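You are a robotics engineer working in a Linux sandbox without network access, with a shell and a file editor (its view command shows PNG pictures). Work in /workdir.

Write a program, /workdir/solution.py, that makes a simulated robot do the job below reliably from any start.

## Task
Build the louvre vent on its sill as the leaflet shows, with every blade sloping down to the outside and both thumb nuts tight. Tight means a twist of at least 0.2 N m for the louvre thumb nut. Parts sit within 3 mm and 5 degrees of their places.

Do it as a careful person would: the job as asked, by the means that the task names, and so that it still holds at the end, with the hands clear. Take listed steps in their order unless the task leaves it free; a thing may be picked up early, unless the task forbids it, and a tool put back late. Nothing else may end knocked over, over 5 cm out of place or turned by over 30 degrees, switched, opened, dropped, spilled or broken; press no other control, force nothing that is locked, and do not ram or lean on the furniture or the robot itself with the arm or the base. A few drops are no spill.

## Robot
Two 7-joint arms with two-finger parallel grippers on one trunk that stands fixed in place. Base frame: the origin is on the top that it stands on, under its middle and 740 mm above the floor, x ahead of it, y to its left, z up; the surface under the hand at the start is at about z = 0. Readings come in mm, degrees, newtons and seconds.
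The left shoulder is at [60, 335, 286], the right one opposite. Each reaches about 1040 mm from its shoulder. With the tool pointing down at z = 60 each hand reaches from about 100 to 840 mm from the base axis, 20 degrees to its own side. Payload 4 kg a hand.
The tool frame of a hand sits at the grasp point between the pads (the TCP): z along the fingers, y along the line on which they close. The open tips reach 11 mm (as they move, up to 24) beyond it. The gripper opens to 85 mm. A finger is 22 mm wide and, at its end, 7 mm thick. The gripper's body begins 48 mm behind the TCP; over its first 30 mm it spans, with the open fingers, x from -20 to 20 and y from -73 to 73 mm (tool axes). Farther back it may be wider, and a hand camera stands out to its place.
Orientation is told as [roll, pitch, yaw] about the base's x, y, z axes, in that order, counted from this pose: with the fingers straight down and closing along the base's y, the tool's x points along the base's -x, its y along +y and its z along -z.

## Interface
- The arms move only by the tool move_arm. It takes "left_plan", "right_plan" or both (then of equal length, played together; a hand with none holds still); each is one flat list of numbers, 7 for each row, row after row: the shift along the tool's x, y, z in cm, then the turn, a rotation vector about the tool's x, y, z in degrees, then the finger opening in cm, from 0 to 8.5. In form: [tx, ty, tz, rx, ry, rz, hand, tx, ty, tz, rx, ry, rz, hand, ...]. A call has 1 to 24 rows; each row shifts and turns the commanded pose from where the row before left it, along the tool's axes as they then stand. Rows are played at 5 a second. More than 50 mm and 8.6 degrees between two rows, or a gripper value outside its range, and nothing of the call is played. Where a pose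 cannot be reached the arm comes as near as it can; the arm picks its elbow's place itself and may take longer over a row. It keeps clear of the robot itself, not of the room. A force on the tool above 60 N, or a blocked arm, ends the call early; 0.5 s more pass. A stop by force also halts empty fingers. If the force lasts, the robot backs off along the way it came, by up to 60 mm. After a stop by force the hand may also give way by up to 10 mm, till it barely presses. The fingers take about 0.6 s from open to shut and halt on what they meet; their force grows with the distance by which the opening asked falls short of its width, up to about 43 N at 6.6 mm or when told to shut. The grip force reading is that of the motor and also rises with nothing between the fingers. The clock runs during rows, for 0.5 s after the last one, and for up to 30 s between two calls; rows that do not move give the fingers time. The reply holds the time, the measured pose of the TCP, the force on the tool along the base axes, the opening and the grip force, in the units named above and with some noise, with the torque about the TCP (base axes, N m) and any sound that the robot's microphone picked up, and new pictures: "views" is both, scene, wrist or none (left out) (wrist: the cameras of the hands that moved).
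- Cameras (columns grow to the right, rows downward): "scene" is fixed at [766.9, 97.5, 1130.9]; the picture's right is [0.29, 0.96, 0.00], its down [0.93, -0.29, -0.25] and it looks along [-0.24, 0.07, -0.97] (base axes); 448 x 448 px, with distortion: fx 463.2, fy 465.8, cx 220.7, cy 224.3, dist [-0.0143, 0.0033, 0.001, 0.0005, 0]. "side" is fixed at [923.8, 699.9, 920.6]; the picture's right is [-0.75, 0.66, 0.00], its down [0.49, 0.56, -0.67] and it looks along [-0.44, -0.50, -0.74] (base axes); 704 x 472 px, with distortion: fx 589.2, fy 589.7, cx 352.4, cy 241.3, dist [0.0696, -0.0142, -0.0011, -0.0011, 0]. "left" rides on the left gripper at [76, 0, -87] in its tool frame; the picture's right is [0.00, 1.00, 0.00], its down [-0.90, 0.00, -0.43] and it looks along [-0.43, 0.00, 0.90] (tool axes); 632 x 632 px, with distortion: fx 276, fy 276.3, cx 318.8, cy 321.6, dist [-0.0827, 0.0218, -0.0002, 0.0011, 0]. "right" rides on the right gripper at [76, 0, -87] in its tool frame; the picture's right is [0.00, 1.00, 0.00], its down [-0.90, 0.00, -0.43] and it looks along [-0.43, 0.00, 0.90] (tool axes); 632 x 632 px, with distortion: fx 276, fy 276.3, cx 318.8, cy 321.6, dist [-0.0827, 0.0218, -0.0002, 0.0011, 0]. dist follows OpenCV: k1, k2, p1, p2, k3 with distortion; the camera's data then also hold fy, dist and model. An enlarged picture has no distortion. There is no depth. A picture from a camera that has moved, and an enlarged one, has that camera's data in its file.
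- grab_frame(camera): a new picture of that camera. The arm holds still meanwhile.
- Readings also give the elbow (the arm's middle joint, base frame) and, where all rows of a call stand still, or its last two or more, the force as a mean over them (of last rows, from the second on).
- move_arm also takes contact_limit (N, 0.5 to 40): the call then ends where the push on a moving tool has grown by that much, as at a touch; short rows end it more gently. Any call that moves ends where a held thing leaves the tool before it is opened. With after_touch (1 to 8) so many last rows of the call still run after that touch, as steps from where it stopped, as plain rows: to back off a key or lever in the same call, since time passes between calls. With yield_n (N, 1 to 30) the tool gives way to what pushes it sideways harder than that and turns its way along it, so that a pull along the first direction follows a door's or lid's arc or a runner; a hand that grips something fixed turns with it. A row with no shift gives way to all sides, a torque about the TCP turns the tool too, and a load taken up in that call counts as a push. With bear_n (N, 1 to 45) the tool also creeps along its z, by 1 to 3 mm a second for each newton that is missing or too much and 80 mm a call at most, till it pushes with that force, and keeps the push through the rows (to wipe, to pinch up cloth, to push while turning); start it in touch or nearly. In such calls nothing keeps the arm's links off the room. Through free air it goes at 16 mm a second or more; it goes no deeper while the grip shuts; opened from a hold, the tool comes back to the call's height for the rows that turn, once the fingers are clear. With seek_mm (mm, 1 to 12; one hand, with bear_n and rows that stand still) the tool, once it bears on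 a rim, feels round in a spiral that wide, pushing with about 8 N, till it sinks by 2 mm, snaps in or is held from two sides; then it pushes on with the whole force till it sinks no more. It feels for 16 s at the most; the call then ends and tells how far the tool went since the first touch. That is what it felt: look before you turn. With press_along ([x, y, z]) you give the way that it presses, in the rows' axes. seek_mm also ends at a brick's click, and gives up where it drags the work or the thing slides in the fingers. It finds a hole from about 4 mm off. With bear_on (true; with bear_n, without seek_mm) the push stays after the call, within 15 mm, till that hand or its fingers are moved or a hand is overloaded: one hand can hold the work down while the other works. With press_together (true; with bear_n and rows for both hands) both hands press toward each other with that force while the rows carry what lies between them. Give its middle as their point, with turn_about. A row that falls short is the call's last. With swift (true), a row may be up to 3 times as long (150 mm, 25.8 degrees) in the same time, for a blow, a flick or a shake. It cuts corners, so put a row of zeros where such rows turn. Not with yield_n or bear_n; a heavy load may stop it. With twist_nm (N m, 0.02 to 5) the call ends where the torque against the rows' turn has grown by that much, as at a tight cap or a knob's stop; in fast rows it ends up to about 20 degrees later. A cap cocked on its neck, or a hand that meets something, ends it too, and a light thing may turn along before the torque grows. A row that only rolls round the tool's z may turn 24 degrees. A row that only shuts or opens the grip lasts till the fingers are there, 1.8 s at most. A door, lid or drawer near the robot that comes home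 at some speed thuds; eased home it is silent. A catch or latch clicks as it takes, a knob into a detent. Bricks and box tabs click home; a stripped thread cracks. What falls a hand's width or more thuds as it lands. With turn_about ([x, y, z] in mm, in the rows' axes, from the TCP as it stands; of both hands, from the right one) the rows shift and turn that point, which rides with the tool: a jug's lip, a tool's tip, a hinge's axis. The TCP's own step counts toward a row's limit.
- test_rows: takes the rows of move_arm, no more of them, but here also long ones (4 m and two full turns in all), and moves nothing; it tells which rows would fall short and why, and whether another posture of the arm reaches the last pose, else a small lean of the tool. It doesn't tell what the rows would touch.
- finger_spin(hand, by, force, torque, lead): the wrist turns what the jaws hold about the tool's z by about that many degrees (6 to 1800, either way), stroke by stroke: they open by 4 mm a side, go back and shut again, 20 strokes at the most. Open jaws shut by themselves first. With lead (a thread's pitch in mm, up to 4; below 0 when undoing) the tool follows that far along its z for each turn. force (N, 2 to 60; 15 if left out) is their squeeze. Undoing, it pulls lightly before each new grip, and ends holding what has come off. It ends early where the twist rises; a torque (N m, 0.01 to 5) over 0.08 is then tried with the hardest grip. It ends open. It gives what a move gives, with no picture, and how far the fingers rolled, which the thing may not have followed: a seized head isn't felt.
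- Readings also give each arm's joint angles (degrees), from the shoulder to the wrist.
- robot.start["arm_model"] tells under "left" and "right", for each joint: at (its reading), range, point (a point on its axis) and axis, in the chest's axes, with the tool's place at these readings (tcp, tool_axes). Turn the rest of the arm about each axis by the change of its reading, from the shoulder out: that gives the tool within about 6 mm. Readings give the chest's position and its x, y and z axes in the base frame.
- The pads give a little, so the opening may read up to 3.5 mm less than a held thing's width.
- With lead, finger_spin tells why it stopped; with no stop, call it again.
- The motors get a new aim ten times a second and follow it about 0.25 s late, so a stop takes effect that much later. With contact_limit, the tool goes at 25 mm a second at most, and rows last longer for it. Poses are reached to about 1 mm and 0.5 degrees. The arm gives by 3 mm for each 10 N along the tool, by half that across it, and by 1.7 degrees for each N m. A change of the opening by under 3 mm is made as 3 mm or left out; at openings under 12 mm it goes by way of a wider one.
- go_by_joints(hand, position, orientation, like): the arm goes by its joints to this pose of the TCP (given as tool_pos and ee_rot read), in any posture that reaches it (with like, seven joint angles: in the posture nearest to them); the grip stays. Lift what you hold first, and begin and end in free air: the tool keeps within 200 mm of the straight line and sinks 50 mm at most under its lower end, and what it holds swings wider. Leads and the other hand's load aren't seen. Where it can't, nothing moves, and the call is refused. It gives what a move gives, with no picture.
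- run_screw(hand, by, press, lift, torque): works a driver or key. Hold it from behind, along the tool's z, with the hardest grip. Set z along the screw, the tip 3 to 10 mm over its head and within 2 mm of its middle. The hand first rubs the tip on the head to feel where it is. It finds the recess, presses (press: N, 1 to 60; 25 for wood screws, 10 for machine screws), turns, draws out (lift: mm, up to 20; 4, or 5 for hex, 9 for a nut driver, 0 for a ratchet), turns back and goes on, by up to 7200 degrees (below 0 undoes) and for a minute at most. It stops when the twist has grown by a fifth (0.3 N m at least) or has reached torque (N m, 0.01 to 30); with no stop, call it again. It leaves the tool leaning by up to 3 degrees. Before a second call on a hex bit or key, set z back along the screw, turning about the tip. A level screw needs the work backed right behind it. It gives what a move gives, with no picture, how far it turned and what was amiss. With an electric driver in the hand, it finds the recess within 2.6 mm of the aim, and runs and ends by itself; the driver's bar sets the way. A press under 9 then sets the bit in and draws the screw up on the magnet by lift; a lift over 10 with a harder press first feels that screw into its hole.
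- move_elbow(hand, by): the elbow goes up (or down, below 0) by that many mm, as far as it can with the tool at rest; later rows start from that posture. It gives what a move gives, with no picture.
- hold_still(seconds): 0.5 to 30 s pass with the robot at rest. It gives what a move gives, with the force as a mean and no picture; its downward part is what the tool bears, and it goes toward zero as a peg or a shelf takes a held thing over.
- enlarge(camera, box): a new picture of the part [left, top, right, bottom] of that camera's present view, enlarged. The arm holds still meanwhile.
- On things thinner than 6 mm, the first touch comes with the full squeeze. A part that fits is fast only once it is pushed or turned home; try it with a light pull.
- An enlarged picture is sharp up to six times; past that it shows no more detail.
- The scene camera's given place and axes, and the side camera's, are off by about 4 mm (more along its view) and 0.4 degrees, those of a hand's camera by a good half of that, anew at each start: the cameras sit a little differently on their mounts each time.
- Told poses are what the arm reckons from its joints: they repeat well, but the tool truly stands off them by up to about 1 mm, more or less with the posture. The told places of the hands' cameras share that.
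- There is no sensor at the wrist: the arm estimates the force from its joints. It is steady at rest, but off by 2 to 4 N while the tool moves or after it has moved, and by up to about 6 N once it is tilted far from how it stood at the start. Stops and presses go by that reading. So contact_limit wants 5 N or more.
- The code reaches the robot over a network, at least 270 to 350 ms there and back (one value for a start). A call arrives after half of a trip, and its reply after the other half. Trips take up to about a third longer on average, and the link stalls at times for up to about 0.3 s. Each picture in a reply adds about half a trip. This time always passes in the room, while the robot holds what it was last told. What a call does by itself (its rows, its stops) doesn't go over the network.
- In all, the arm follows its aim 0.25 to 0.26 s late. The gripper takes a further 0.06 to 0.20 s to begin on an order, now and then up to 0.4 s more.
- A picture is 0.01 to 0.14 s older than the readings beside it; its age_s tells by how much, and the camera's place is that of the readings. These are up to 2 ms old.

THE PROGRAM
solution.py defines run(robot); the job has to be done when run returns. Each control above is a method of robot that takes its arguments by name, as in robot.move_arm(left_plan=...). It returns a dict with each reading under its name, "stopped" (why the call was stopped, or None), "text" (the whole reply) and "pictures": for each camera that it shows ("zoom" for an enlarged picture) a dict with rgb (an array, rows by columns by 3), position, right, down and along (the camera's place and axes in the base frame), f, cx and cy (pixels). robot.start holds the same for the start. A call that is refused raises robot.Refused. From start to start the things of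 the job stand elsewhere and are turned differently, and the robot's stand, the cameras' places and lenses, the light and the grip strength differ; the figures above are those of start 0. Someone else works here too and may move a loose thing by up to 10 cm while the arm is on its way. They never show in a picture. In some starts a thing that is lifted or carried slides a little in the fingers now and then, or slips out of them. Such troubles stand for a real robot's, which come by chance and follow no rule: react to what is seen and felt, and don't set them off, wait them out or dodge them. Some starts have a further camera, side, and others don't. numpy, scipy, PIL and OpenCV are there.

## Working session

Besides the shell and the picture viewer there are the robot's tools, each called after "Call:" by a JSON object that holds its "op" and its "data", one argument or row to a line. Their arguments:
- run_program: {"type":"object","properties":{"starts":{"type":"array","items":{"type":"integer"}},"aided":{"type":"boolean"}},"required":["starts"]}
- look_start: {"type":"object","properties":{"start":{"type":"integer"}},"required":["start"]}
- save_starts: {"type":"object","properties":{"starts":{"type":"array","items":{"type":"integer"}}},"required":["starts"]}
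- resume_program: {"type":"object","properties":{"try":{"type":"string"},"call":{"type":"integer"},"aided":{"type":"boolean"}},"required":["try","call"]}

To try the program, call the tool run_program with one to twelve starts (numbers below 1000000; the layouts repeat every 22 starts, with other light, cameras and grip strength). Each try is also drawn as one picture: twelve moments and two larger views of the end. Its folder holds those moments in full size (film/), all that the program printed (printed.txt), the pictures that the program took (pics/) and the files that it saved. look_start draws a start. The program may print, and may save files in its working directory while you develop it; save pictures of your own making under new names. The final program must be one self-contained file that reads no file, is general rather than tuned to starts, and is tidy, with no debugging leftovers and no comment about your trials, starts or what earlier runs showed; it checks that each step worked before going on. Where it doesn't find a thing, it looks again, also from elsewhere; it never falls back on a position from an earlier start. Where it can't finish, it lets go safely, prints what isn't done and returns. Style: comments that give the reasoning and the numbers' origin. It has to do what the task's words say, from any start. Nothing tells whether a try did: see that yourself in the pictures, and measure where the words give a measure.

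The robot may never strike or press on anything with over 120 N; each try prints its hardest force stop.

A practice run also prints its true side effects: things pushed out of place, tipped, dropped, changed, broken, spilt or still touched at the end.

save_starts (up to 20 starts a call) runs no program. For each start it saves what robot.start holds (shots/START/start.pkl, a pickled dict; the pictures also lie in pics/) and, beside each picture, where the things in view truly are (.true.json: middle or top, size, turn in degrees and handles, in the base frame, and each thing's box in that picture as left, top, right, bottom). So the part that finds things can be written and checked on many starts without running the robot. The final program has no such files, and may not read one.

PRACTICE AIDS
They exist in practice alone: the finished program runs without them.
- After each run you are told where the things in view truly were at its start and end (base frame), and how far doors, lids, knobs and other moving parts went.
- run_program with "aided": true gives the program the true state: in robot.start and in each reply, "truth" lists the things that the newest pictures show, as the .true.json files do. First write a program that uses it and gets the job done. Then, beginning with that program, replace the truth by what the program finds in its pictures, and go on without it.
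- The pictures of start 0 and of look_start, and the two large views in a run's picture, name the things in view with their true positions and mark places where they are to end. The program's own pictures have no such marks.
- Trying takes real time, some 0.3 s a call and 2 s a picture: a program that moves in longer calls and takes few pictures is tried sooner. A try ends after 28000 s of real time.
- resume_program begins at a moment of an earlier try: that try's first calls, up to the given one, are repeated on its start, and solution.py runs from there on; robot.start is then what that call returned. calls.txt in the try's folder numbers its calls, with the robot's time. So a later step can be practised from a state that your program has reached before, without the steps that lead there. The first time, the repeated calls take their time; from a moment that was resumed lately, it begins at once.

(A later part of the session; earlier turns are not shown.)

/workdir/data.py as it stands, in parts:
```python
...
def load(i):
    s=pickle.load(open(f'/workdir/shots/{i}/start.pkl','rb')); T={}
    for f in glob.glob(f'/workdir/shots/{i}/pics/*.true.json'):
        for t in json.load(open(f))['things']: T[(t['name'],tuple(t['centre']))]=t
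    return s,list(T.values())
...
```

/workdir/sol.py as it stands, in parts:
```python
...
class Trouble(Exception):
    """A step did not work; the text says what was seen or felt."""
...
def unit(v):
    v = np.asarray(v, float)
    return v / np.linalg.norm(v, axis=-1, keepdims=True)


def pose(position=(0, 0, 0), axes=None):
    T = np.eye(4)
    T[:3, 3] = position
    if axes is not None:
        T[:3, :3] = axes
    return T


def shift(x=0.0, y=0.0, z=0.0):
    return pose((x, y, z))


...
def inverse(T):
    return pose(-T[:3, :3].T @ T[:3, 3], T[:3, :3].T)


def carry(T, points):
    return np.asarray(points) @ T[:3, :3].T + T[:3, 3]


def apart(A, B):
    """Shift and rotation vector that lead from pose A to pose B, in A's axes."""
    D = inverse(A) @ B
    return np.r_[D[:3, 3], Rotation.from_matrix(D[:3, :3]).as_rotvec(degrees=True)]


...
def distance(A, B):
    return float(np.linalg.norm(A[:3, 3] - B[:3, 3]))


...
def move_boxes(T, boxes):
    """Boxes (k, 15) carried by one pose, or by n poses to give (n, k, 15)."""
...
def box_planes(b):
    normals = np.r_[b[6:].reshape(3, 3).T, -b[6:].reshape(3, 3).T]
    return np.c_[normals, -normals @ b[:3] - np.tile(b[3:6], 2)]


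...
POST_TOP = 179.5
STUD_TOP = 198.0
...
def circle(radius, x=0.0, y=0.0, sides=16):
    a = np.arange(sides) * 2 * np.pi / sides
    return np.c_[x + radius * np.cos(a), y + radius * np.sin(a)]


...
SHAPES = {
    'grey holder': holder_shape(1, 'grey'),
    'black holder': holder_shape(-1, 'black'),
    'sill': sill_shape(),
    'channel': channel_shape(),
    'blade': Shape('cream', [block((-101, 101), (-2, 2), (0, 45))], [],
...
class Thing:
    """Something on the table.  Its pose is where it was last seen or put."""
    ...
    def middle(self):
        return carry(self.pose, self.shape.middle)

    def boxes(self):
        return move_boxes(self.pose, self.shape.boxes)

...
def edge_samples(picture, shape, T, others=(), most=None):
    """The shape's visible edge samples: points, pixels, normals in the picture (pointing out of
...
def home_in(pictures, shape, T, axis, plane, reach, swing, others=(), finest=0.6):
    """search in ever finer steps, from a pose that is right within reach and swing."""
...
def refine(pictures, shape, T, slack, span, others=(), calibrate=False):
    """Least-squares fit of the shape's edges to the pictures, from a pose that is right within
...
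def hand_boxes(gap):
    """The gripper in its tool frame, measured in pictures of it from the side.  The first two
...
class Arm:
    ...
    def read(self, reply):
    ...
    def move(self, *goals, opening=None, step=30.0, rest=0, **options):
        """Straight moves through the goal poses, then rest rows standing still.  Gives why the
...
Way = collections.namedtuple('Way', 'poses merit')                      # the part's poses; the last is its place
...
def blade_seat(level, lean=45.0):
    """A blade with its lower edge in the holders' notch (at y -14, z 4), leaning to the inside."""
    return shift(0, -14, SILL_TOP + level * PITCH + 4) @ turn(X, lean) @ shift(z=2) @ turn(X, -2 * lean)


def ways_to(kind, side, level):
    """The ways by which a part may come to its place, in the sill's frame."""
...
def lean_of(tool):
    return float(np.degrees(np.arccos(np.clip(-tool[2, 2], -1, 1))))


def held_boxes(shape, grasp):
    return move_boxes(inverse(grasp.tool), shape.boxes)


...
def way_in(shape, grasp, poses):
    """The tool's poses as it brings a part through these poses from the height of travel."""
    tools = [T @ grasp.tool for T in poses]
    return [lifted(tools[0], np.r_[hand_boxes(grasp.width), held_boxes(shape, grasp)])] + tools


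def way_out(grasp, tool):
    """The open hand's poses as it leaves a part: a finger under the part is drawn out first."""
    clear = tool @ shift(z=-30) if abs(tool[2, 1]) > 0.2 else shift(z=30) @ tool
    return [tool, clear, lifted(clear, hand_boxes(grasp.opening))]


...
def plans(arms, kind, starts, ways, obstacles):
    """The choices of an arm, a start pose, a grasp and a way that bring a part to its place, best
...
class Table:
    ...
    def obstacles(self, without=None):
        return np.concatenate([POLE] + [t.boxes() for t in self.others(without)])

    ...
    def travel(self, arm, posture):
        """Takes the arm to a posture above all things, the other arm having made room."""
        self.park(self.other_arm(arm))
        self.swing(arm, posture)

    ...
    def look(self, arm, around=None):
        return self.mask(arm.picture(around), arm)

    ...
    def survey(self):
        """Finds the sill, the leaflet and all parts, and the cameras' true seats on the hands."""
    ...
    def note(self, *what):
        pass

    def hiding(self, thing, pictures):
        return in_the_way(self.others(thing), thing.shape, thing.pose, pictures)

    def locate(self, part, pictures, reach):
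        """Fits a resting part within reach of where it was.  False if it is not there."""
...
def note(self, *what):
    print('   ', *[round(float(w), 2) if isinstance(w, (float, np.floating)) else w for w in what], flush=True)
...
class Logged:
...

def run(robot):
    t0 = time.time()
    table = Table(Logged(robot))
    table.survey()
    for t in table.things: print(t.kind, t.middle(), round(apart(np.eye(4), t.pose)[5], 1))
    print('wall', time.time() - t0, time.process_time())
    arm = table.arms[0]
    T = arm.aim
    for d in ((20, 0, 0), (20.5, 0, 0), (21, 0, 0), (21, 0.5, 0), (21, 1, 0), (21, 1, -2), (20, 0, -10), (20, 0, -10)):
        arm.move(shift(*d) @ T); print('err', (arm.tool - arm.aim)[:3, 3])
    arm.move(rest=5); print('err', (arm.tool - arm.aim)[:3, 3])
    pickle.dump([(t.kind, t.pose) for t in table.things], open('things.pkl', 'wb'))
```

View /workdir/v/a.png

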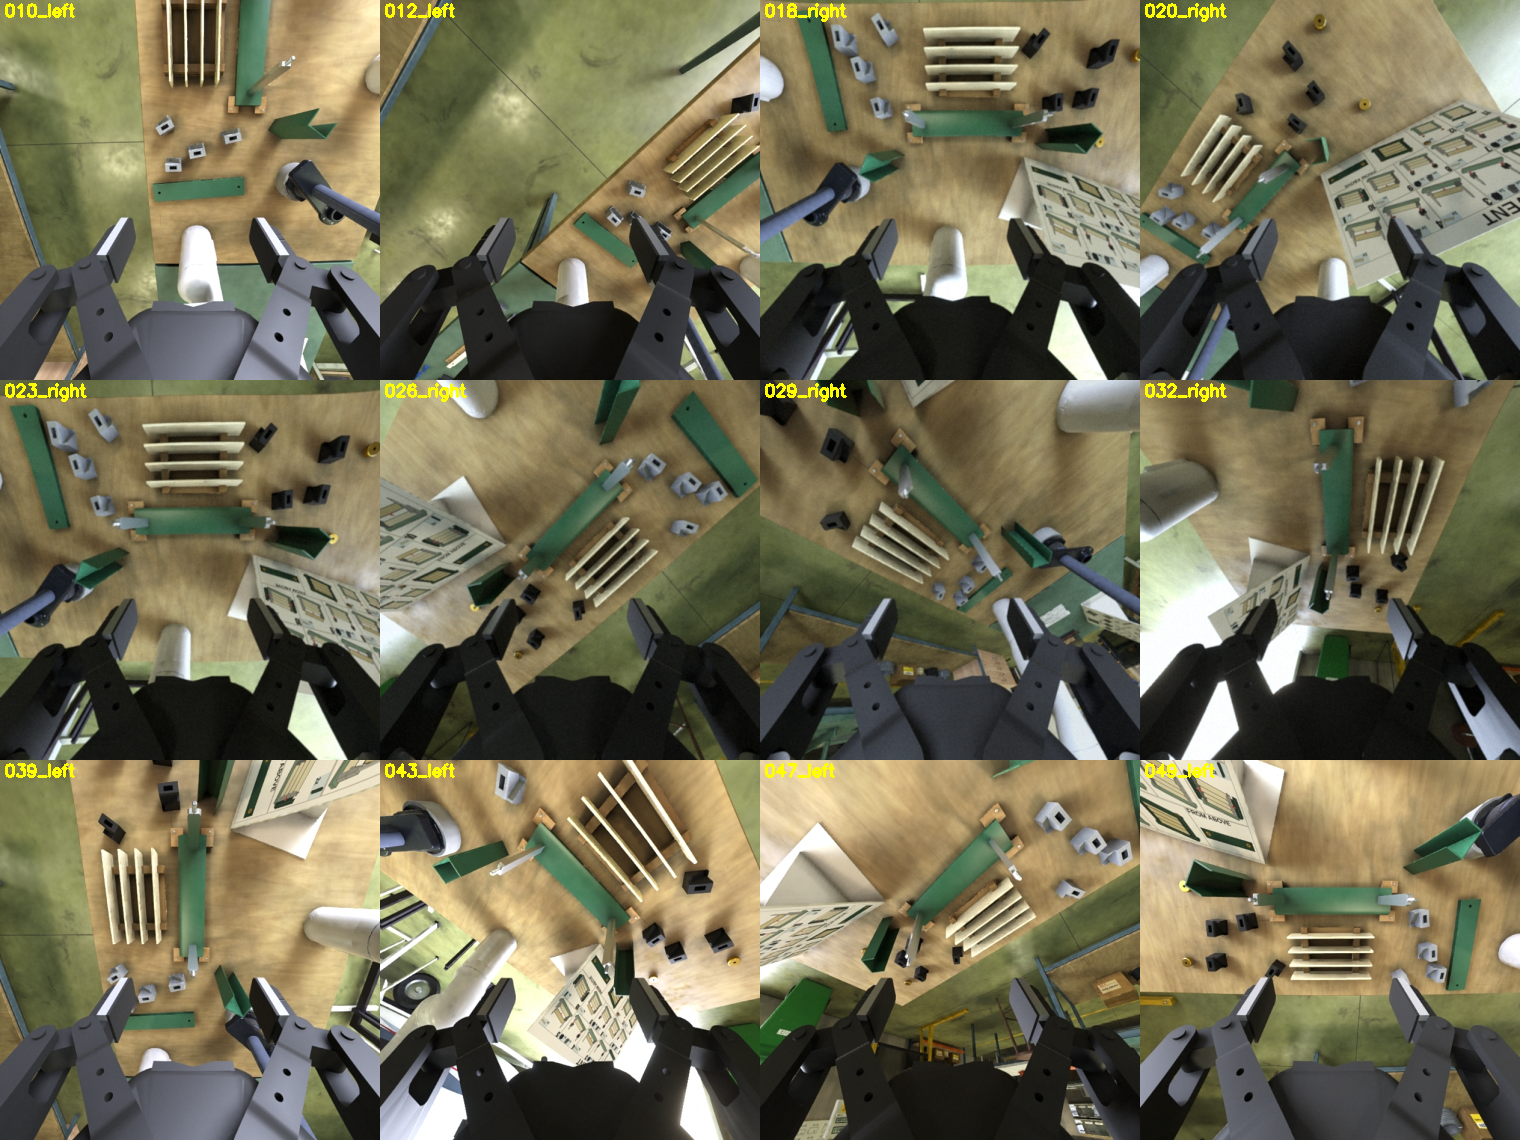

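```bash
cd /workdir && cat > src/g_build.py <<'EOF'
# ------------------------------------------------------------------------------------- building

STEPS = [step for level in range(4) for step in (('grey holder', 1, level), ('black holder', -1, level), ('blade', 0, level))]
STEPS += [('channel', 1, 0), ('channel', -1, 0), ('head', 0, 0), ('nut', 1, 0), ('nut', -1, 0)]
GUARD = 14      # N: ends a move through what should be free air; the reading itself is off by up to 6


class Job(Table):
    """The steps of the leaflet."""

    def choose(self, kind, ways):
        """A loose part of this kind and the plan that fits it."""
        options = []
        for part in self.loose:
            if part.kind == kind:
                plan = next(plans(self.arms, kind, [part.pose], ways, self.obstacles(part)), None)
                if plan:
                    # The blade next to the sill goes first: the louvre soon stands in the hand's way.
                    options.append((-distance(part.pose, self.sill.pose) if kind == 'blade' else plan.merit, part, plan))
        if not options:
            raise Trouble(f'no way to fit a {kind}')
        return max(options, key=lambda o: o[0])[1:]

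    def go(self, arm, *goals, **options):
        """A move that should touch nothing."""
        stopped = arm.move(*goals, contact_limit=GUARD, **options)
        if stopped:
            raise Trouble(f'the {arm.name} hand was stopped: {stopped}')

    def pick(self, part, plan):
        arm, grasp = plan.arm, plan.grasp
        self.travel(arm, plan.pick)
        if not self.locate(part, [self.look(arm)], 6):
            raise Trouble(f'the {part.kind} is not where it was')
        self.go(arm, shift(z=55) @ part.pose @ grasp.tool, opening=grasp.opening)
        if not self.locate(part, [self.look(arm)], 4):
            raise Trouble(f'the {part.kind} is not where it was')
        arm.settle()
        self.go(arm, part.pose @ grasp.tool)
        arm.move(opening=max(grasp.width - 8, 0), rest=1)
        if not grasp.width - 4.5 < arm.gap < grasp.width + 1.5:
            raise Trouble(f'the fingers closed to {arm.gap} mm on the {part.kind}')
        self.things.remove(part)
        arm.load = held_boxes(part.shape, grasp)
        self.go(arm, way_in(part.shape, grasp, [part.pose])[0])

    def measure(self, arm, part, grasp, picture):
        """The part's pose in the fingers.  It can have slid and turned only along the pads."""
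        shape, T = part.shape, arm.tool @ inverse(grasp.tool)
        fingers = [box_planes(b) for b in move_boxes(arm.tool, hand_boxes(grasp.width)[:7])]
        x, y, z = arm.tool[:3, :3].T
        score, T = home_in([picture], shape, T, y, (x, z), 6, 8, fingers, 0.4)
        axes = np.abs(T[:3, :3].T @ arm.tool[:3, :3])
        T, share = refine([picture], shape, T, np.r_[axes @ (1.5, 0.5, 1.5), axes @ (0.3, 2, 0.3)], 1.5, fingers)
        self.note('held', score, share, apart(np.eye(4), inverse(arm.tool) @ T @ grasp.tool))
        self.debug(picture, part.kind, T, fingers)
        if share < 0.5:
            raise Trouble(f'the {part.kind} is not seen in the fingers')
        return inverse(arm.tool) @ T

    def debug(self, *what):
        pass

    def place(self, part, plan):
        arm, grasp = plan.arm, plan.grasp
        self.travel(arm, plan.place)
        wide = self.look(arm)
        close = arm.picture(carry(arm.tool @ inverse(grasp.tool), part.shape.corners))
        held = self.measure(arm, part, grasp, close)
        # Seen from here, the sill has the same small errors as the part in the fingers.
        sill, share = refine([wide], self.sill.shape, self.sill.pose, (0.7, 0.7, 0.4, 0, 0, 0.1), 1.5, self.hiding(self.sill, [wide]))
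        self.note('sill', share, apart(self.sill.pose, sill))
        entry, seat = (sill @ inverse(self.sill.pose) @ T @ inverse(held) for T in plan.way.poses)
        arm.settle()
        self.go(arm, entry)
        arm.settle()
        getattr(self, 'fit_' + part.kind.split()[-1])(arm, entry, seat)
        self.note('at seat', apart(np.eye(4), inverse(sill) @ arm.tool @ held), apart(np.eye(4), inverse(sill) @ seat @ held))
        part.pose = plan.way.poses[-1]
        arm.move(opening=grasp.opening, rest=1)
        arm.load = arm.load[:0]
        self.things.append(part)
        self.loose.remove(part)
        self.go(arm, *way_out(grasp, arm.tool)[1:])

    def fit_holder(self, arm, entry, seat):
        on = shift(z=POST_TOP - 10 - STUD_TOP - 4) @ entry
        self.go(arm, on, step=2)
        arm.move(shift(z=3) @ seat, contact_limit=20)
        arm.move(shift(z=-1.5) @ seat, step=1, contact_limit=8)

    def fit_blade(self, arm, entry, seat):
        self.go(arm, shift(z=5) @ seat, step=3)
        arm.move(shift(z=-1.5) @ seat, step=1, contact_limit=6)

    def fit_channel(self, arm, entry, seat):
        inward = unit((seat - entry)[:3, 3] * [1, 1, 0])
        arm.move(pose(inward * 1.5 + Z * 1.5) @ seat, step=2, contact_limit=8)
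        arm.move(shift(z=-3) @ arm.aim, step=1, contact_limit=6)

    def fit_head(self, arm, entry, seat):
        arm.move(shift(z=-2) @ seat, step=2, contact_limit=10)

    def fit_nut(self, arm, entry, seat):
        arm.move(shift(z=-10) @ entry, step=1, contact_limit=6)
        arm.read(self.robot.finger_spin(hand=arm.name, by=720, force=20, torque=0.3, lead=1))
        arm.settle()

    def step(self, kind, side, level):
        ways = [Way([self.sill.pose @ T for T in way.poses], way.merit) for way in ways_to(kind, side, level)]
        part, plan = self.choose(kind, ways)
        self.note('PLAN', kind, side, level, plan.arm.name, plan.merit, 'lean', lean_of(plan.start @ plan.grasp.tool), lean_of(plan.way.poses[-1] @ plan.grasp.tool), part.middle())
        self.pick(part, plan)
        self.place(part, plan)
        if kind == 'blade':
            part.pose = self.sill.pose @ blade_seat(level)
        picture = self.look(plan.arm)
        T, share = refine([picture], part.shape, part.pose, (1, 1, 2, 1, 1, 1), 4, self.hiding(part, [picture]))
        self.note('check', share, apart(part.pose, T))
        self.debug(picture, kind, T, self.hiding(part, [picture]))


EOF
python3 - <<'EOF'
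s=open('/workdir/src/d_arm.py').read()
s=s.replace("""    def boxes(self):
        \"\"\"The arm as an obstacle""",'''    def settle(self):
        """In free air, what the arm is off its aim by stays the same over a short way: so the next
        move is reckoned from where it truly is."""
        self.aim = self.tool

    def boxes(self):
        """The arm as an obstacle''')
open('/workdir/src/d_arm.py','w').write(s)
s=open('/workdir/src/z_dev.py').read()
s=s[:s.index('def run(')]+'''def debug(self, picture, kind, T, others=()):
    im = picture.rgb[..., ::-1].astype(np.uint8).copy()
    for u, v in edge_samples(picture, SHAPES[kind], T, others)[1]:
        if abs(u) < 2000 and abs(v) < 2000: cv2.circle(im, (int(round(u)), int(round(v))), 1, (0, 0, 255), -1)
    self.shots = getattr(self, 'shots', 0) + 1
    cv2.imwrite(f'fit_{self.robot.n:03d}_{self.shots:03d}_{kind.split()[-1]}.jpg', im)
Job.debug = debug

def save(job, k):
    robot = job.robot
    job.robot = None
    for a in job.arms: a.robot = None; a.reply = None; a.lens.cache = {}
    cached = [(a.lens.rgb, a.lens.free) for a in job.arms]
    for a in job.arms: a.lens.rgb = a.lens.free = None
    def plain(o): return {k: v for k, v in vars(o).items() if k not in ('shape',)}
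    state = dict(k=k, n=robot.n, job={k: v for k, v in vars(job).items() if k not in ('arms', 'things', 'loose', 'sill')},
                 arms=[{**{k: v for k, v in vars(a).items() if k not in ('chain', 'lens')}, 'chain': vars(a.chain), 'lens': vars(a.lens)} for a in job.arms],
                 things=[(t.kind, t.pose, t in job.loose) for t in job.things])
    pickle.dump(state, open(f'state_{k:02d}.pkl', 'wb'))
    job.robot = robot
    for a in job.arms: a.robot = robot
    print(f'=== state {k} at call {robot.n}', flush=True)

def restore(robot, state):
    def make(cls, d):
        o = cls.__new__(cls); o.__dict__.update(d); return o
    job = make(Job, state['job']); job.robot = robot; robot.n = state['n']
    job.arms = [make(Arm, {**a, 'chain': make(Chain, a['chain']), 'lens': make(Picture, a['lens']), 'robot': robot}) for a in state['arms']]
    job.things = [Thing(k, T) for k, T, _ in state['things']]
    job.loose = [t for t, s in zip(job.things, state['things']) if s[2]]
    job.sill = next(t for t in job.things if t.kind == 'sill')
    return job

STATE = None
LAST = 17

def run(robot):
    t0 = time.time()
    robot = Logged(robot)
    if STATE:
        import base64
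        state = pickle.loads(base64.b64decode(STATE)); job = restore(robot, state); first = state['k']
    else:
        job = Job(robot); job.survey(); first = 0
    try:
        for k in range(first, LAST):
            save(job, k)
            job.step(*STEPS[k])
        save(job, LAST)
    except Trouble as e:
        print('TROUBLE', e)
    print('wall', round(time.time() - t0), 'cpu', round(time.process_time()))
'''
open('/workdir/src/z_dev.py','w').write(s)
EOF
cat > mk.py <<'EOF'
# usage: mk.py [LAST] [state.pkl]  -> solution.py (development build)
import sys,glob,base64,pickle
s=''.join(open(f).read() for f in sorted(glob.glob('/workdir/src/*.py')))
open('/workdir/sol.py','w').write(s)
if len(sys.argv)>1: s=s.replace('LAST = 17',f'LAST = {sys.argv[1]}')
if len(sys.argv)>2:
    b=open(sys.argv[2],'rb').read(); print('resume at call',pickle.loads(b)['n'])
    s=s.replace('STATE = None',f'STATE = {base64.b64encode(b)!r}')
open('/workdir/solution.py','w').write(s)
EOF
python3 mk.py 3
```

```text
(no output)
```

Call:
{"op": "run_program", "data": {
  "starts": [8]
}}

```text
start 8: the program ran to its end; ended at 351 s after 92 calls; force stops 0; side effects: none; picture: runs/013_start8/film.png
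truly, at the start (base frame, mm): blade holder middle [619.0, -121.0, 20.0], turned 124.0 degrees; blade holder middle [334.0, 118.0, 20.0], turned 140.0 degrees; louvre blade middle [467.0, 53.0, 31.0], turned 140.0 degrees; blade holder middle [656.0, -168.0, 20.0], turned 113.0 degrees; blade holder middle [318.0, 193.0, 20.0], turned 129.0 degrees; louvre blade middle [444.0, 26.0, 31.0], turned 140.0 degrees; blade holder middle [550.0, -179.0, 20.0], turned 142.0 degrees; blade holder middle [222.0, 26.0, 20.0], turned 138.0 degrees; louvre blade middle [422.0, 0.0, 31.0], turned 140.0 degrees; blade holder middle [530.0, -266.0, 20.0], turned 170.0 degrees; blade holder middle [224.0, 120.0, 20.0], turned 152.0 degrees; louvre blade middle [399.0, -27.0, 31.0], turned 140.0 degrees; louvre head middle [123.0, 157.0, 6.0], turned -127.0 degrees; jamb channel middle [361.0, -324.0, 80.0], turned 134.0 degrees; jamb channel middle [136.0, -100.0, 80.0], turned -48.0 degrees; louvre thumb nut middle [703.0, -232.0, 8.0], turned 105.0 degrees
truly, at the end (base frame, mm): blade holder middle [619.0, -121.0, 20.0], turned 124.0 degrees; blade holder middle [334.0, 118.0, 20.0], turned 140.0 degrees; louvre blade middle [467.0, 53.0, 31.0], turned 140.0 degrees; blade holder middle [415.0, -204.0, 40.0], turned 135.0 degrees; blade holder middle [318.0, 193.0, 20.0], turned 129.0 degrees; louvre blade middle [444.0, 26.0, 31.0], turned 140.0 degrees; blade holder middle [550.0, -179.0, 20.0], turned 142.0 degrees; blade holder middle [265.0, -52.0, 40.0], turned 138.0 degrees; louvre blade middle [421.0, 0.0, 31.0], turned 140.0 degrees; blade holder middle [530.0, -266.0, 20.0], turned 170.0 degrees; blade holder middle [224.0, 120.0, 20.0], turned 152.0 degrees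; louvre blade middle [349.0, -118.0, 39.0], turned 141.0 degrees; louvre head middle [123.0, 157.0, 6.0], turned -127.0 degrees; jamb channel middle [361.0, -324.0, 80.0], turned 134.0 degrees; jamb channel middle [136.0, -100.0, 80.0], turned -48.0 degrees; louvre thumb nut middle [703.0, -232.0, 8.0], turned 105.0 degrees
0.07, 0.09] gap 56.5 0.0 
#75 294s go_by_joints left {'dq': 1} [457.4, 448.1, 339.8] [-0.9, -0.6, 159.9] F [-0.1, 0.0, 0.4] M [-0.1, 0.09, -0.04] gap 85.3 0.1 
#76 298s go_by_joints left {'dq': 0} [399.1, -27.4, 282.3] [-0.3, -0.2, 139.7] F [0.6, -1.0, 0.4] M [0.15, 0.25, 0.02] gap 85.3 0.1 
#77 grab_frame left
    locate blade 0.84 1.0 [ 0.82  0.97  0.   -0.    0.   -0.21]
#78 306s move_arm left {'contact_limit': 14} [399.5, -28.4, 112.7] [0.1, -0.1, 139.7] F [-0.9, -1.3, 1.2] M [0.12, -0.05, 0.13] gap 20.2 0.2 
#79 grab_frame left
    locate blade 0.82 0.96 [-0.3  -0.25  0.   -0.   -0.   -0.04]
#80 310s move_arm left {'contact_limit': 14} [399.4, -28.0, 58.2] [0.2, 0.3, 139.2] F [-1.8, -2.6, 1.5] M [0.26, -0.11, 0.1] gap 20.2 0.1 
#81 312s move_arm left {} [399.5, -27.6, 58.0] [0.1, 0.3, 139.3] F [-1.1, -1.6, 1.6] M [0.22, -0.19, 0.16] gap 4.3 27.6 
#82 321s move_arm left {'contact_limit': 14} [398.6, -26.9, 283.2] [0.2, 0.3, 139.2] F [0.3, -2.5, 0.8] M [0.27, 0.12, 0.02] gap 4.3 27.8 
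#83 323s go_by_joints left {'dq': 1} [373.0, -76.8, 325.9] [-12.0, -2.5, 136.3] F [0.0, 0.1, -0.8] M [0.03, 0.03, -0.08] gap 4.3 27.6 
#84 325s go_by_joints left {'dq': 0} [336.9, -131.4, 278.7] [-24.8, 0.1, 134.9] F [-2.8, 0.4, -0.3] M [0.01, -0.13, -0.15] gap 4.3 28.3 
#85 grab_frame left
#86 enlarge left
    held 0.59 0.96 [-4.19  0.53 -7.46  0.08  4.24 -0.07]
    sill 0.84 [-0.01  0.09 -0.02 -0.    0.   -0.03]
#87 334s move_arm left {'contact_limit': 14} [340.9, -131.6, 103.9] [-25.1, -3.6, 136.6] F [-0.6, -1.4, 0.3] M [0.1, -0.04, 0.09] gap 4.3 28.3 
#88 338s move_arm left {'contact_limit': 14} [341.2, -130.6, 71.0] [-25.7, -3.5, 137.4] F [-4.0, 1.8, 4.5] M [0.44, -0.78, 0.29] gap 4.7 27.9 
#89 340s move_arm left {'contact_limit': 6} [341.9, -129.7, 68.8] [-25.7, -3.7, 137.7] F [-1.6, 1.3, 2.2] M [0.25, -0.53, 0.18] gap 4.7 27.5 stopped in row 7 (left hand): the force on the tool changed by as much as was asked; the commanded pose now lies on the row's line, as far along as the tool got
    at seat [   1.27  -17.7    30.69    0.13  -39.84 -174.46] [  0.   -14.85  25.81   0.    38.96 175.73]
#90 342s move_arm left {} [341.9, -129.7, 68.6] [-25.8, -3.6, 137.9] F [-1.2, -2.1, 0.6] M [0.34, -0.1, -0.08] gap 20.2 0.0 
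#91 351s move_arm left {'contact_limit': 14} [335.2, -143.1, 265.6] [-25.0, -4.1, 136.7] F [-2.4, -2.4, -3.1] M [0.55, -0.44, -0.15] gap 20.2 0.1 
#92 grab_frame left
    check 0.38 [-0.28 -0.7   0.43  0.51  0.21 -1.9 ]
=== state 3 at call 92
wall 268 cpu 36
```

```bash
cd /workdir && ls && wc -l src/*.py && cat src/a_base.py src/b_shapes.py
```

```text
build.sh
data.py
fixed.pkl
kin0.py
kin1.py
lib0.py
mk.py
mont.py
o1.txt
o2.txt
pics
runs
shots
sol.py
solution.py
src
start0
t1.py
t10.py
t11.py
t2.py
t3.py
t4.py
t5.py
t6.py
t7.py
t8.py
t9.py
tri.py
v
  142 src/a_base.py
  162 src/b_shapes.py
  390 src/c_vision.py
  328 src/d_arm.py
  154 src/e_plan.py
  148 src/f_job.py
  122 src/g_build.py
   75 src/z_dev.py
 1521 total
"""Builds the louvre vent as its leaflet shows.

Order: four times a pair of holders and a blade, then the two jamb channels, the head and the
two thumb nuts.  Every part is found by fitting its edges to hand-camera pictures, looked at
again just before it is gripped, measured in the fingers, set down by touch and checked by eye.

Lengths are mm, angles degrees, forces N.  Poses are 4 x 4 matrices in the robot's base frame.
The sill's own frame: x runs from the black holders' post to the grey holders' post, y points
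to the inside (away from the OUTSIDE label), z is up and starts on the table.
"""
import collections
import functools
import heapq
import itertools

import cv2
import numpy as np
from scipy import ndimage
from scipy.spatial import ConvexHull
from scipy.spatial.transform import Rotation

X, Y, Z = np.eye(3)
DOWN = np.diag([-1.0, 1.0, -1.0])   # the tool's axes when its orientation reads [0, 0, 0]


class Trouble(Exception):
    """A step did not work; the text says what was seen or felt."""


# ------------------------------------------------------------------------------------ geometry

def unit(v):
    v = np.asarray(v, float)
    return v / np.linalg.norm(v, axis=-1, keepdims=True)


def pose(position=(0, 0, 0), axes=None):
    T = np.eye(4)
    T[:3, 3] = position
    if axes is not None:
        T[:3, :3] = axes
    return T


def shift(x=0.0, y=0.0, z=0.0):
    return pose((x, y, z))


def turn(axis, degrees):
    return pose(axes=Rotation.from_rotvec(np.asarray(axis) * degrees, degrees=True).as_matrix())


def twist(six):
    """The small motion with this shift and rotation vector."""
    return pose(six[:3], Rotation.from_rotvec(six[3:], degrees=True).as_matrix())


def inverse(T):
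    return pose(-T[:3, :3].T @ T[:3, 3], T[:3, :3].T)


def carry(T, points):
    return np.asarray(points) @ T[:3, :3].T + T[:3, 3]


def apart(A, B):
    """Shift and rotation vector that lead from pose A to pose B, in A's axes."""
    D = inverse(A) @ B
    return np.r_[D[:3, 3], Rotation.from_matrix(D[:3, :3]).as_rotvec(degrees=True)]


def between(A, B, share):
    return A @ twist(apart(A, B) * share)


def distance(A, B):
    return float(np.linalg.norm(A[:3, 3] - B[:3, 3]))


def angle(A, B):
    return float(np.linalg.norm(apart(A, B)[3:]))


def ramp(value, low, high):
    return np.clip((value - low) / (high - low), 0, 1)


def box(x, y, z, T=np.eye(4)):
    """A box between these limits as 15 numbers: middle, half sizes, axes."""
    limits = np.sort(np.array([x, y, z], float), axis=1)
    return np.r_[carry(T, limits.mean(1)), (limits[:, 1] - limits[:, 0]) / 2, T[:3, :3].ravel()]


def move_boxes(T, boxes):
    """Boxes (k, 15) carried by one pose, or by n poses to give (n, k, 15)."""
    R, t = T[..., None, :3, :3], T[..., None, :3, 3]
    middle = (R @ boxes[:, :3, None])[..., 0] + t
    axes = R @ boxes[:, 6:].reshape(-1, 3, 3)
    return np.concatenate([middle, np.broadcast_to(boxes[:, 3:6], middle.shape),
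                           axes.reshape(middle.shape[:-1] + (9,))], -1)


def box_corners(b):
    signs = np.array(list(itertools.product((-1, 1), repeat=3)))
    return (signs * b[3:6]) @ b[6:].reshape(3, 3).T + b[:3]


def box_planes(b):
    normals = np.r_[b[6:].reshape(3, 3).T, -b[6:].reshape(3, 3).T]
    return np.c_[normals, -normals @ b[:3] - np.tile(b[3:6], 2)]


def point_gaps(points, boxes):
    """Distances (n, k) from points to boxes."""
    local = np.einsum('nki,kij->nkj', points[:, None] - boxes[:, :3], boxes[:, 6:].reshape(-1, 3, 3))
    return np.linalg.norm(np.maximum(np.abs(local) - boxes[:, 3:6], 0), axis=-1)


def box_gaps(a, b):
    """Gaps between boxes, pair by pair: the widest along the 15 axes that can separate them."""
    Ra, Rb = a[:, 6:].reshape(-1, 3, 3).swapaxes(1, 2), b[:, 6:].reshape(-1, 3, 3).swapaxes(1, 2)
    crossed = np.cross(Ra[:, :, None], Rb[:, None]).reshape(-1, 9, 3)
    size = np.linalg.norm(crossed, axis=-1, keepdims=True)
    axes = np.concatenate([Ra, Rb, crossed / np.maximum(size, 1e-3)], 1)
    gap = np.abs(axes @ (b[:, :3] - a[:, :3])[..., None])
    gap -= np.abs(axes @ Ra.swapaxes(1, 2)) @ a[:, 3:6, None] + np.abs(axes @ Rb.swapaxes(1, 2)) @ b[:, 3:6, None]
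    gap[:, 6:][size < 1e-3] = -np.inf
    return gap[..., 0].max(1)


def blocked(points, eye, solids):
    """Which points have one of these convex solids (arrays of planes) between them and the eye."""
    hidden = np.zeros(len(points), bool)
    for planes in solids:
        height = points @ planes[:, :3].T + planes[:, 3] + 0.1
        slope = (eye - points) @ planes[:, :3].T
        share = -height / np.where(np.abs(slope) < 1e-9, 1e-9, slope)
        enter = np.where(slope < 0, share, 0).max(1).clip(0)
        hidden |= enter < np.where(slope >= 0, share, 1).min(1).clip(None, 1)
    return hidden


# --------------------------------------------------------------------------------------- parts
# All sizes were triangulated from enlarged hand-camera pictures of the parts.

SILL_TOP = 20.0
POST_X = 112.5          # the posts stand this far either side of the sill's middle
POST_TOP = 179.5
STUD_TOP = 198.0
PITCH = 40.0            # a holder's height
FRAME_TOP = SILL_TOP + 4 * PITCH
HEAD_FOOT = FRAME_TOP - 6   # the head's skirt reaches down over the channels
RACK_FLOOR = 8.0        # the blades' lower edges in their rack
SLOTS = (-52.5, -17.5, 17.5, 52.5)


def prism(axis, low, high, outline):
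    """Corners of a convex outline, given in the other two axes, drawn out along an axis."""
    return np.array([np.insert(np.array(p, float), axis, end) for end in (low, high) for p in outline])


def block(x, y, z):
    return box_corners(box(x, y, z))


def circle(radius, x=0.0, y=0.0, sides=16):
    a = np.arange(sides) * 2 * np.pi / sides
    return np.c_[x + radius * np.cos(a), y + radius * np.sin(a)]


def drawn(outline, z, up=1):
    """A closed line on a level face: the rim of a hole, say."""
    return np.c_[outline, np.full(len(outline), z)], up * Z


class Shape:
    """A part as convex solids, with the edges that a camera can see on it.

    points, tangents: samples of the edges; faces: the normals of the two faces at each;
    inside: points well within the outline from any side; boxes: what the planner keeps clear of.
    """

    def __init__(self, colour, solids, rims, boxes, spacing):
        self.colour = colour
        self.boxes = np.array(boxes)
        self.corners = np.concatenate(solids)
        self.middle = (self.corners.min(0) + self.corners.max(0)) / 2
        self.radius = np.linalg.norm(self.corners - self.middle, axis=1).max()
        hulls = [ConvexHull(s) for s in solids]
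        self.solids = [np.unique(h.equations.round(6), axis=0) for h in hulls]
        edges = []
        for k, hull in enumerate(hulls):
            for i, j in zip(*np.nonzero(hull.neighbors > np.arange(len(hull.neighbors))[:, None])):
                normals = hull.equations[[i, hull.neighbors[i, j]], :3]
                if normals[0] @ normals[1] < 0.999:
                    edges.append((*hull.points[np.delete(hull.simplices[i], j)], normals, k))
        for line, normal in rims:
            edges += [(a, b, np.array([normal, normal]), -1) for a, b in zip(line, np.roll(line, 1, 0))]
        samples = []
        for a, b, normals, owner in edges:
            n = max(1, round(np.linalg.norm(b - a) / spacing))
            for p in a + (b - a) * (np.arange(n)[:, None] + 0.5) / n:
                # Where two solids meet there is a seam, not an edge.
                if owner < 0 or not any(k != owner and (s[:, :3] @ p + s[:, 3]).max() < 0.05
                                        for k, s in enumerate(self.solids)):
                    samples.append((p, unit(b - a), normals, owner < 0, np.linalg.norm(b - a) / n))
        self.points, self.tangents, self.faces, self.rim, self.length = map(np.array, zip(*samples))
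        self.sharp = self.rim | ((self.faces[:, 0] * self.faces[:, 1]).sum(1) < 0.76)
        random = np.random.default_rng(0)
        cloud = random.uniform(self.corners.min(0), self.corners.max(0), (4000, 3))
        within = np.any([(cloud @ s[:, :3].T + s[:, 3]).max(1) < 0 for s in self.solids], 0)
        self.inside = cloud[within][:48]

    def edges_seen(self, T, eye, others=()):
        """Indices of the edge samples that show from the eye, and which of them are outline."""
        local = carry(inverse(T), eye)
        facing = (self.faces * unit(local - self.points)[:, None]).sum(-1) > 0.02
        outline = facing[:, 0] != facing[:, 1]
        index = np.nonzero(outline | (self.sharp & facing[:, 0]))[0]
        index = index[~blocked(self.points[index], local, self.solids)]
        index = index[~blocked(carry(T, self.points[index]), eye, others)]
        return index, outline[index]


def holder_shape(side, colour):
    """Origin: the foot of the bore.  The ledge faces -side * x and falls toward -y at 45 degrees."""
    ledge = (-21 * side, -10 * side)
    solids = [prism(1, -20, 20, [(x * side, z) for x, z in ((-10, 0), (10, 0), (10, 40), (-8, 40), (-10, 37))]),
              prism(0, *ledge, [(-14, 0), (20, 0), (20, 34), (16, 34), (-14, 4)]),
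              prism(0, *ledge, [(-20, 0), (-14, 0), (-14, 4), (-20, 10)])]
    bore = [(-4.3, -9.3), (4.3, -9.3), (4.3, 9.3), (-4.3, 9.3)]
    return Shape(colour, solids, [drawn(bore, 40), drawn(bore, 0, -1)],
                 [box((-10, 10), (-20, 20), (0, 40)), box(ledge, (-20, 20), (0, 34))], 2.5)


def sill_shape():
    end = POST_X + 28
    solids = [prism(0, -end, end, [(28, 0), (28, SILL_TOP), (-25, SILL_TOP), (-34, 14), (-34, 0)])]
    boxes, rims = [box((-end - 16, end + 16), (-50, 44), (0, 12)), box((-end, end), (-34, 28), (0, SILL_TOP))], []
    for s in (-1, 1):
        x = s * POST_X
        solids.append(prism(0, x - 4, x + 4, [(-9, SILL_TOP), (9, SILL_TOP), (9, POST_TOP - 4), (6.5, POST_TOP),
                                              (-6.5, POST_TOP), (-9, POST_TOP - 4)]))
        solids.append(np.r_[prism(2, POST_TOP, STUD_TOP - 1, circle(3, x)), drawn(circle(2, x), STUD_TOP)[0]])
        boxes += [box((x - 4, x + 4), (-9, 9), (0, POST_TOP)), box((x - 3, x + 3), (-3, 3), (0, STUD_TOP))]
        # The wooden stops at the corners, each with a hexagon screw.
        for y, t in ((28.2, 1), (-34.2, -1)):
            solids.append(block((s * (end - 22), s * (end + 0.2)), (y, y + 16 * t), (0, 10)))
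            solids.append(block((s * (end + 0.2), s * (end + 16.2)), (y - 10 * t, y + 16 * t), (0, 10)))
            rims.append(drawn(circle(2.7, s * (end + 8.2), y + 8 * t, 6), 12))
    return Shape('green', solids, rims, boxes, 4.0)


def channel_shape():
    """Origin: the middle of its foot.  It is open toward +x; the flanges' ends are chamfered."""
    solids = [block((-16, -14), (-22.5, 22.5), (0, 160))]
    solids += [prism(2, 0, 160, [(x, s * y) for x, y in ((-14, 20.5), (13, 20.5), (16, 22), (16, 22.5), (-14, 22.5))])
               for s in (-1, 1)]
    return Shape('green', solids, [], [box((-16, 16), (-22.5, 22.5), (0, 160))], 4.0)


# The leaflet is an A3 board that leans back by 30 degrees; its origin is the middle of its foot.
LEAN_BACK = turn(X, -30)
# Its dark patches (left, right, bottom, top, how dark): title, the two large views, the 12 steps.
PRINT = [(-197, -7, 274, 293, 0.8), (-18, 58, 20, 78, 0.8), (86, 195, 33, 57, 1.0), (82, 163, 84, 92, 0.5)] + [
    (80 * (k % 5) + a, 80 * (k % 5) + b, c - 87.5 * (k // 5), d - 87.5 * (k // 5), share) for k in range(12)
    for a, b, c, d, share in ((-192, -130, 193, 222, 0.55), (-190, -132, 222, 238, 0.25),
                              (-200, -192, 253, 270, 0.7), (-165, -123, 253, 270, 0.4))]
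SHAPES = {
    'grey holder': holder_shape(1, 'grey'),
    'black holder': holder_shape(-1, 'black'),
    'sill': sill_shape(),
    'channel': channel_shape(),
    'blade': Shape('cream', [block((-101, 101), (-2, 2), (0, 45))], [],
                   [box((-101, 101), (-2, 2), (0, 45))], 3.0),
    'rack': Shape('cream', [block((-101, 101), (y - 2, y + 2), (RACK_FLOOR, RACK_FLOOR + 45)) for y in SLOTS], [],
                  [box((-80, 80), (-75, 75), (0, 25))], 5.0),
    'head': Shape('green', [block((-128.5, 128.5), (-26, 26), (0, 12))],
                  [drawn(circle(3.8, s * POST_X, 0, 12), 12) for s in (-1, 1)],
                  [box((-128.5, 128.5), (-26, 26), (0, 12))], 4.0),
    'nut': Shape('brass', [np.r_[prism(2, 6, 15.2, circle(13.1, sides=24)), drawn(circle(12.4, sides=24), 16)[0]]],
                 [drawn(circle(3.25, sides=12), 16)], [box((-13, 13), (-13, 13), (0, 16))], 3.0),
    'leaflet': Shape('paper', [carry(LEAN_BACK, block((-210, 210), (0, 2), (1, 302)))], [],
                     [box((-212, 212), (-2, 6), (0, 304), LEAN_BACK), box((-212, 212), (80, 190), (0, 130))], 12.0),
}


class Thing:
    """Something on the table.  Its pose is where it was last seen or put."""

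    def __init__(self, kind, where):
        self.kind, self.shape, self.pose = kind, SHAPES[kind], where

    def middle(self):
        return carry(self.pose, self.shape.middle)

    def boxes(self):
        return move_boxes(self.pose, self.shape.boxes)

    def solids(self):
        # The rack is known by the blades in it, but these are things of their own.
        return [] if self.kind == 'rack' else [planes @ inverse(self.pose) for planes in self.shape.solids]
```

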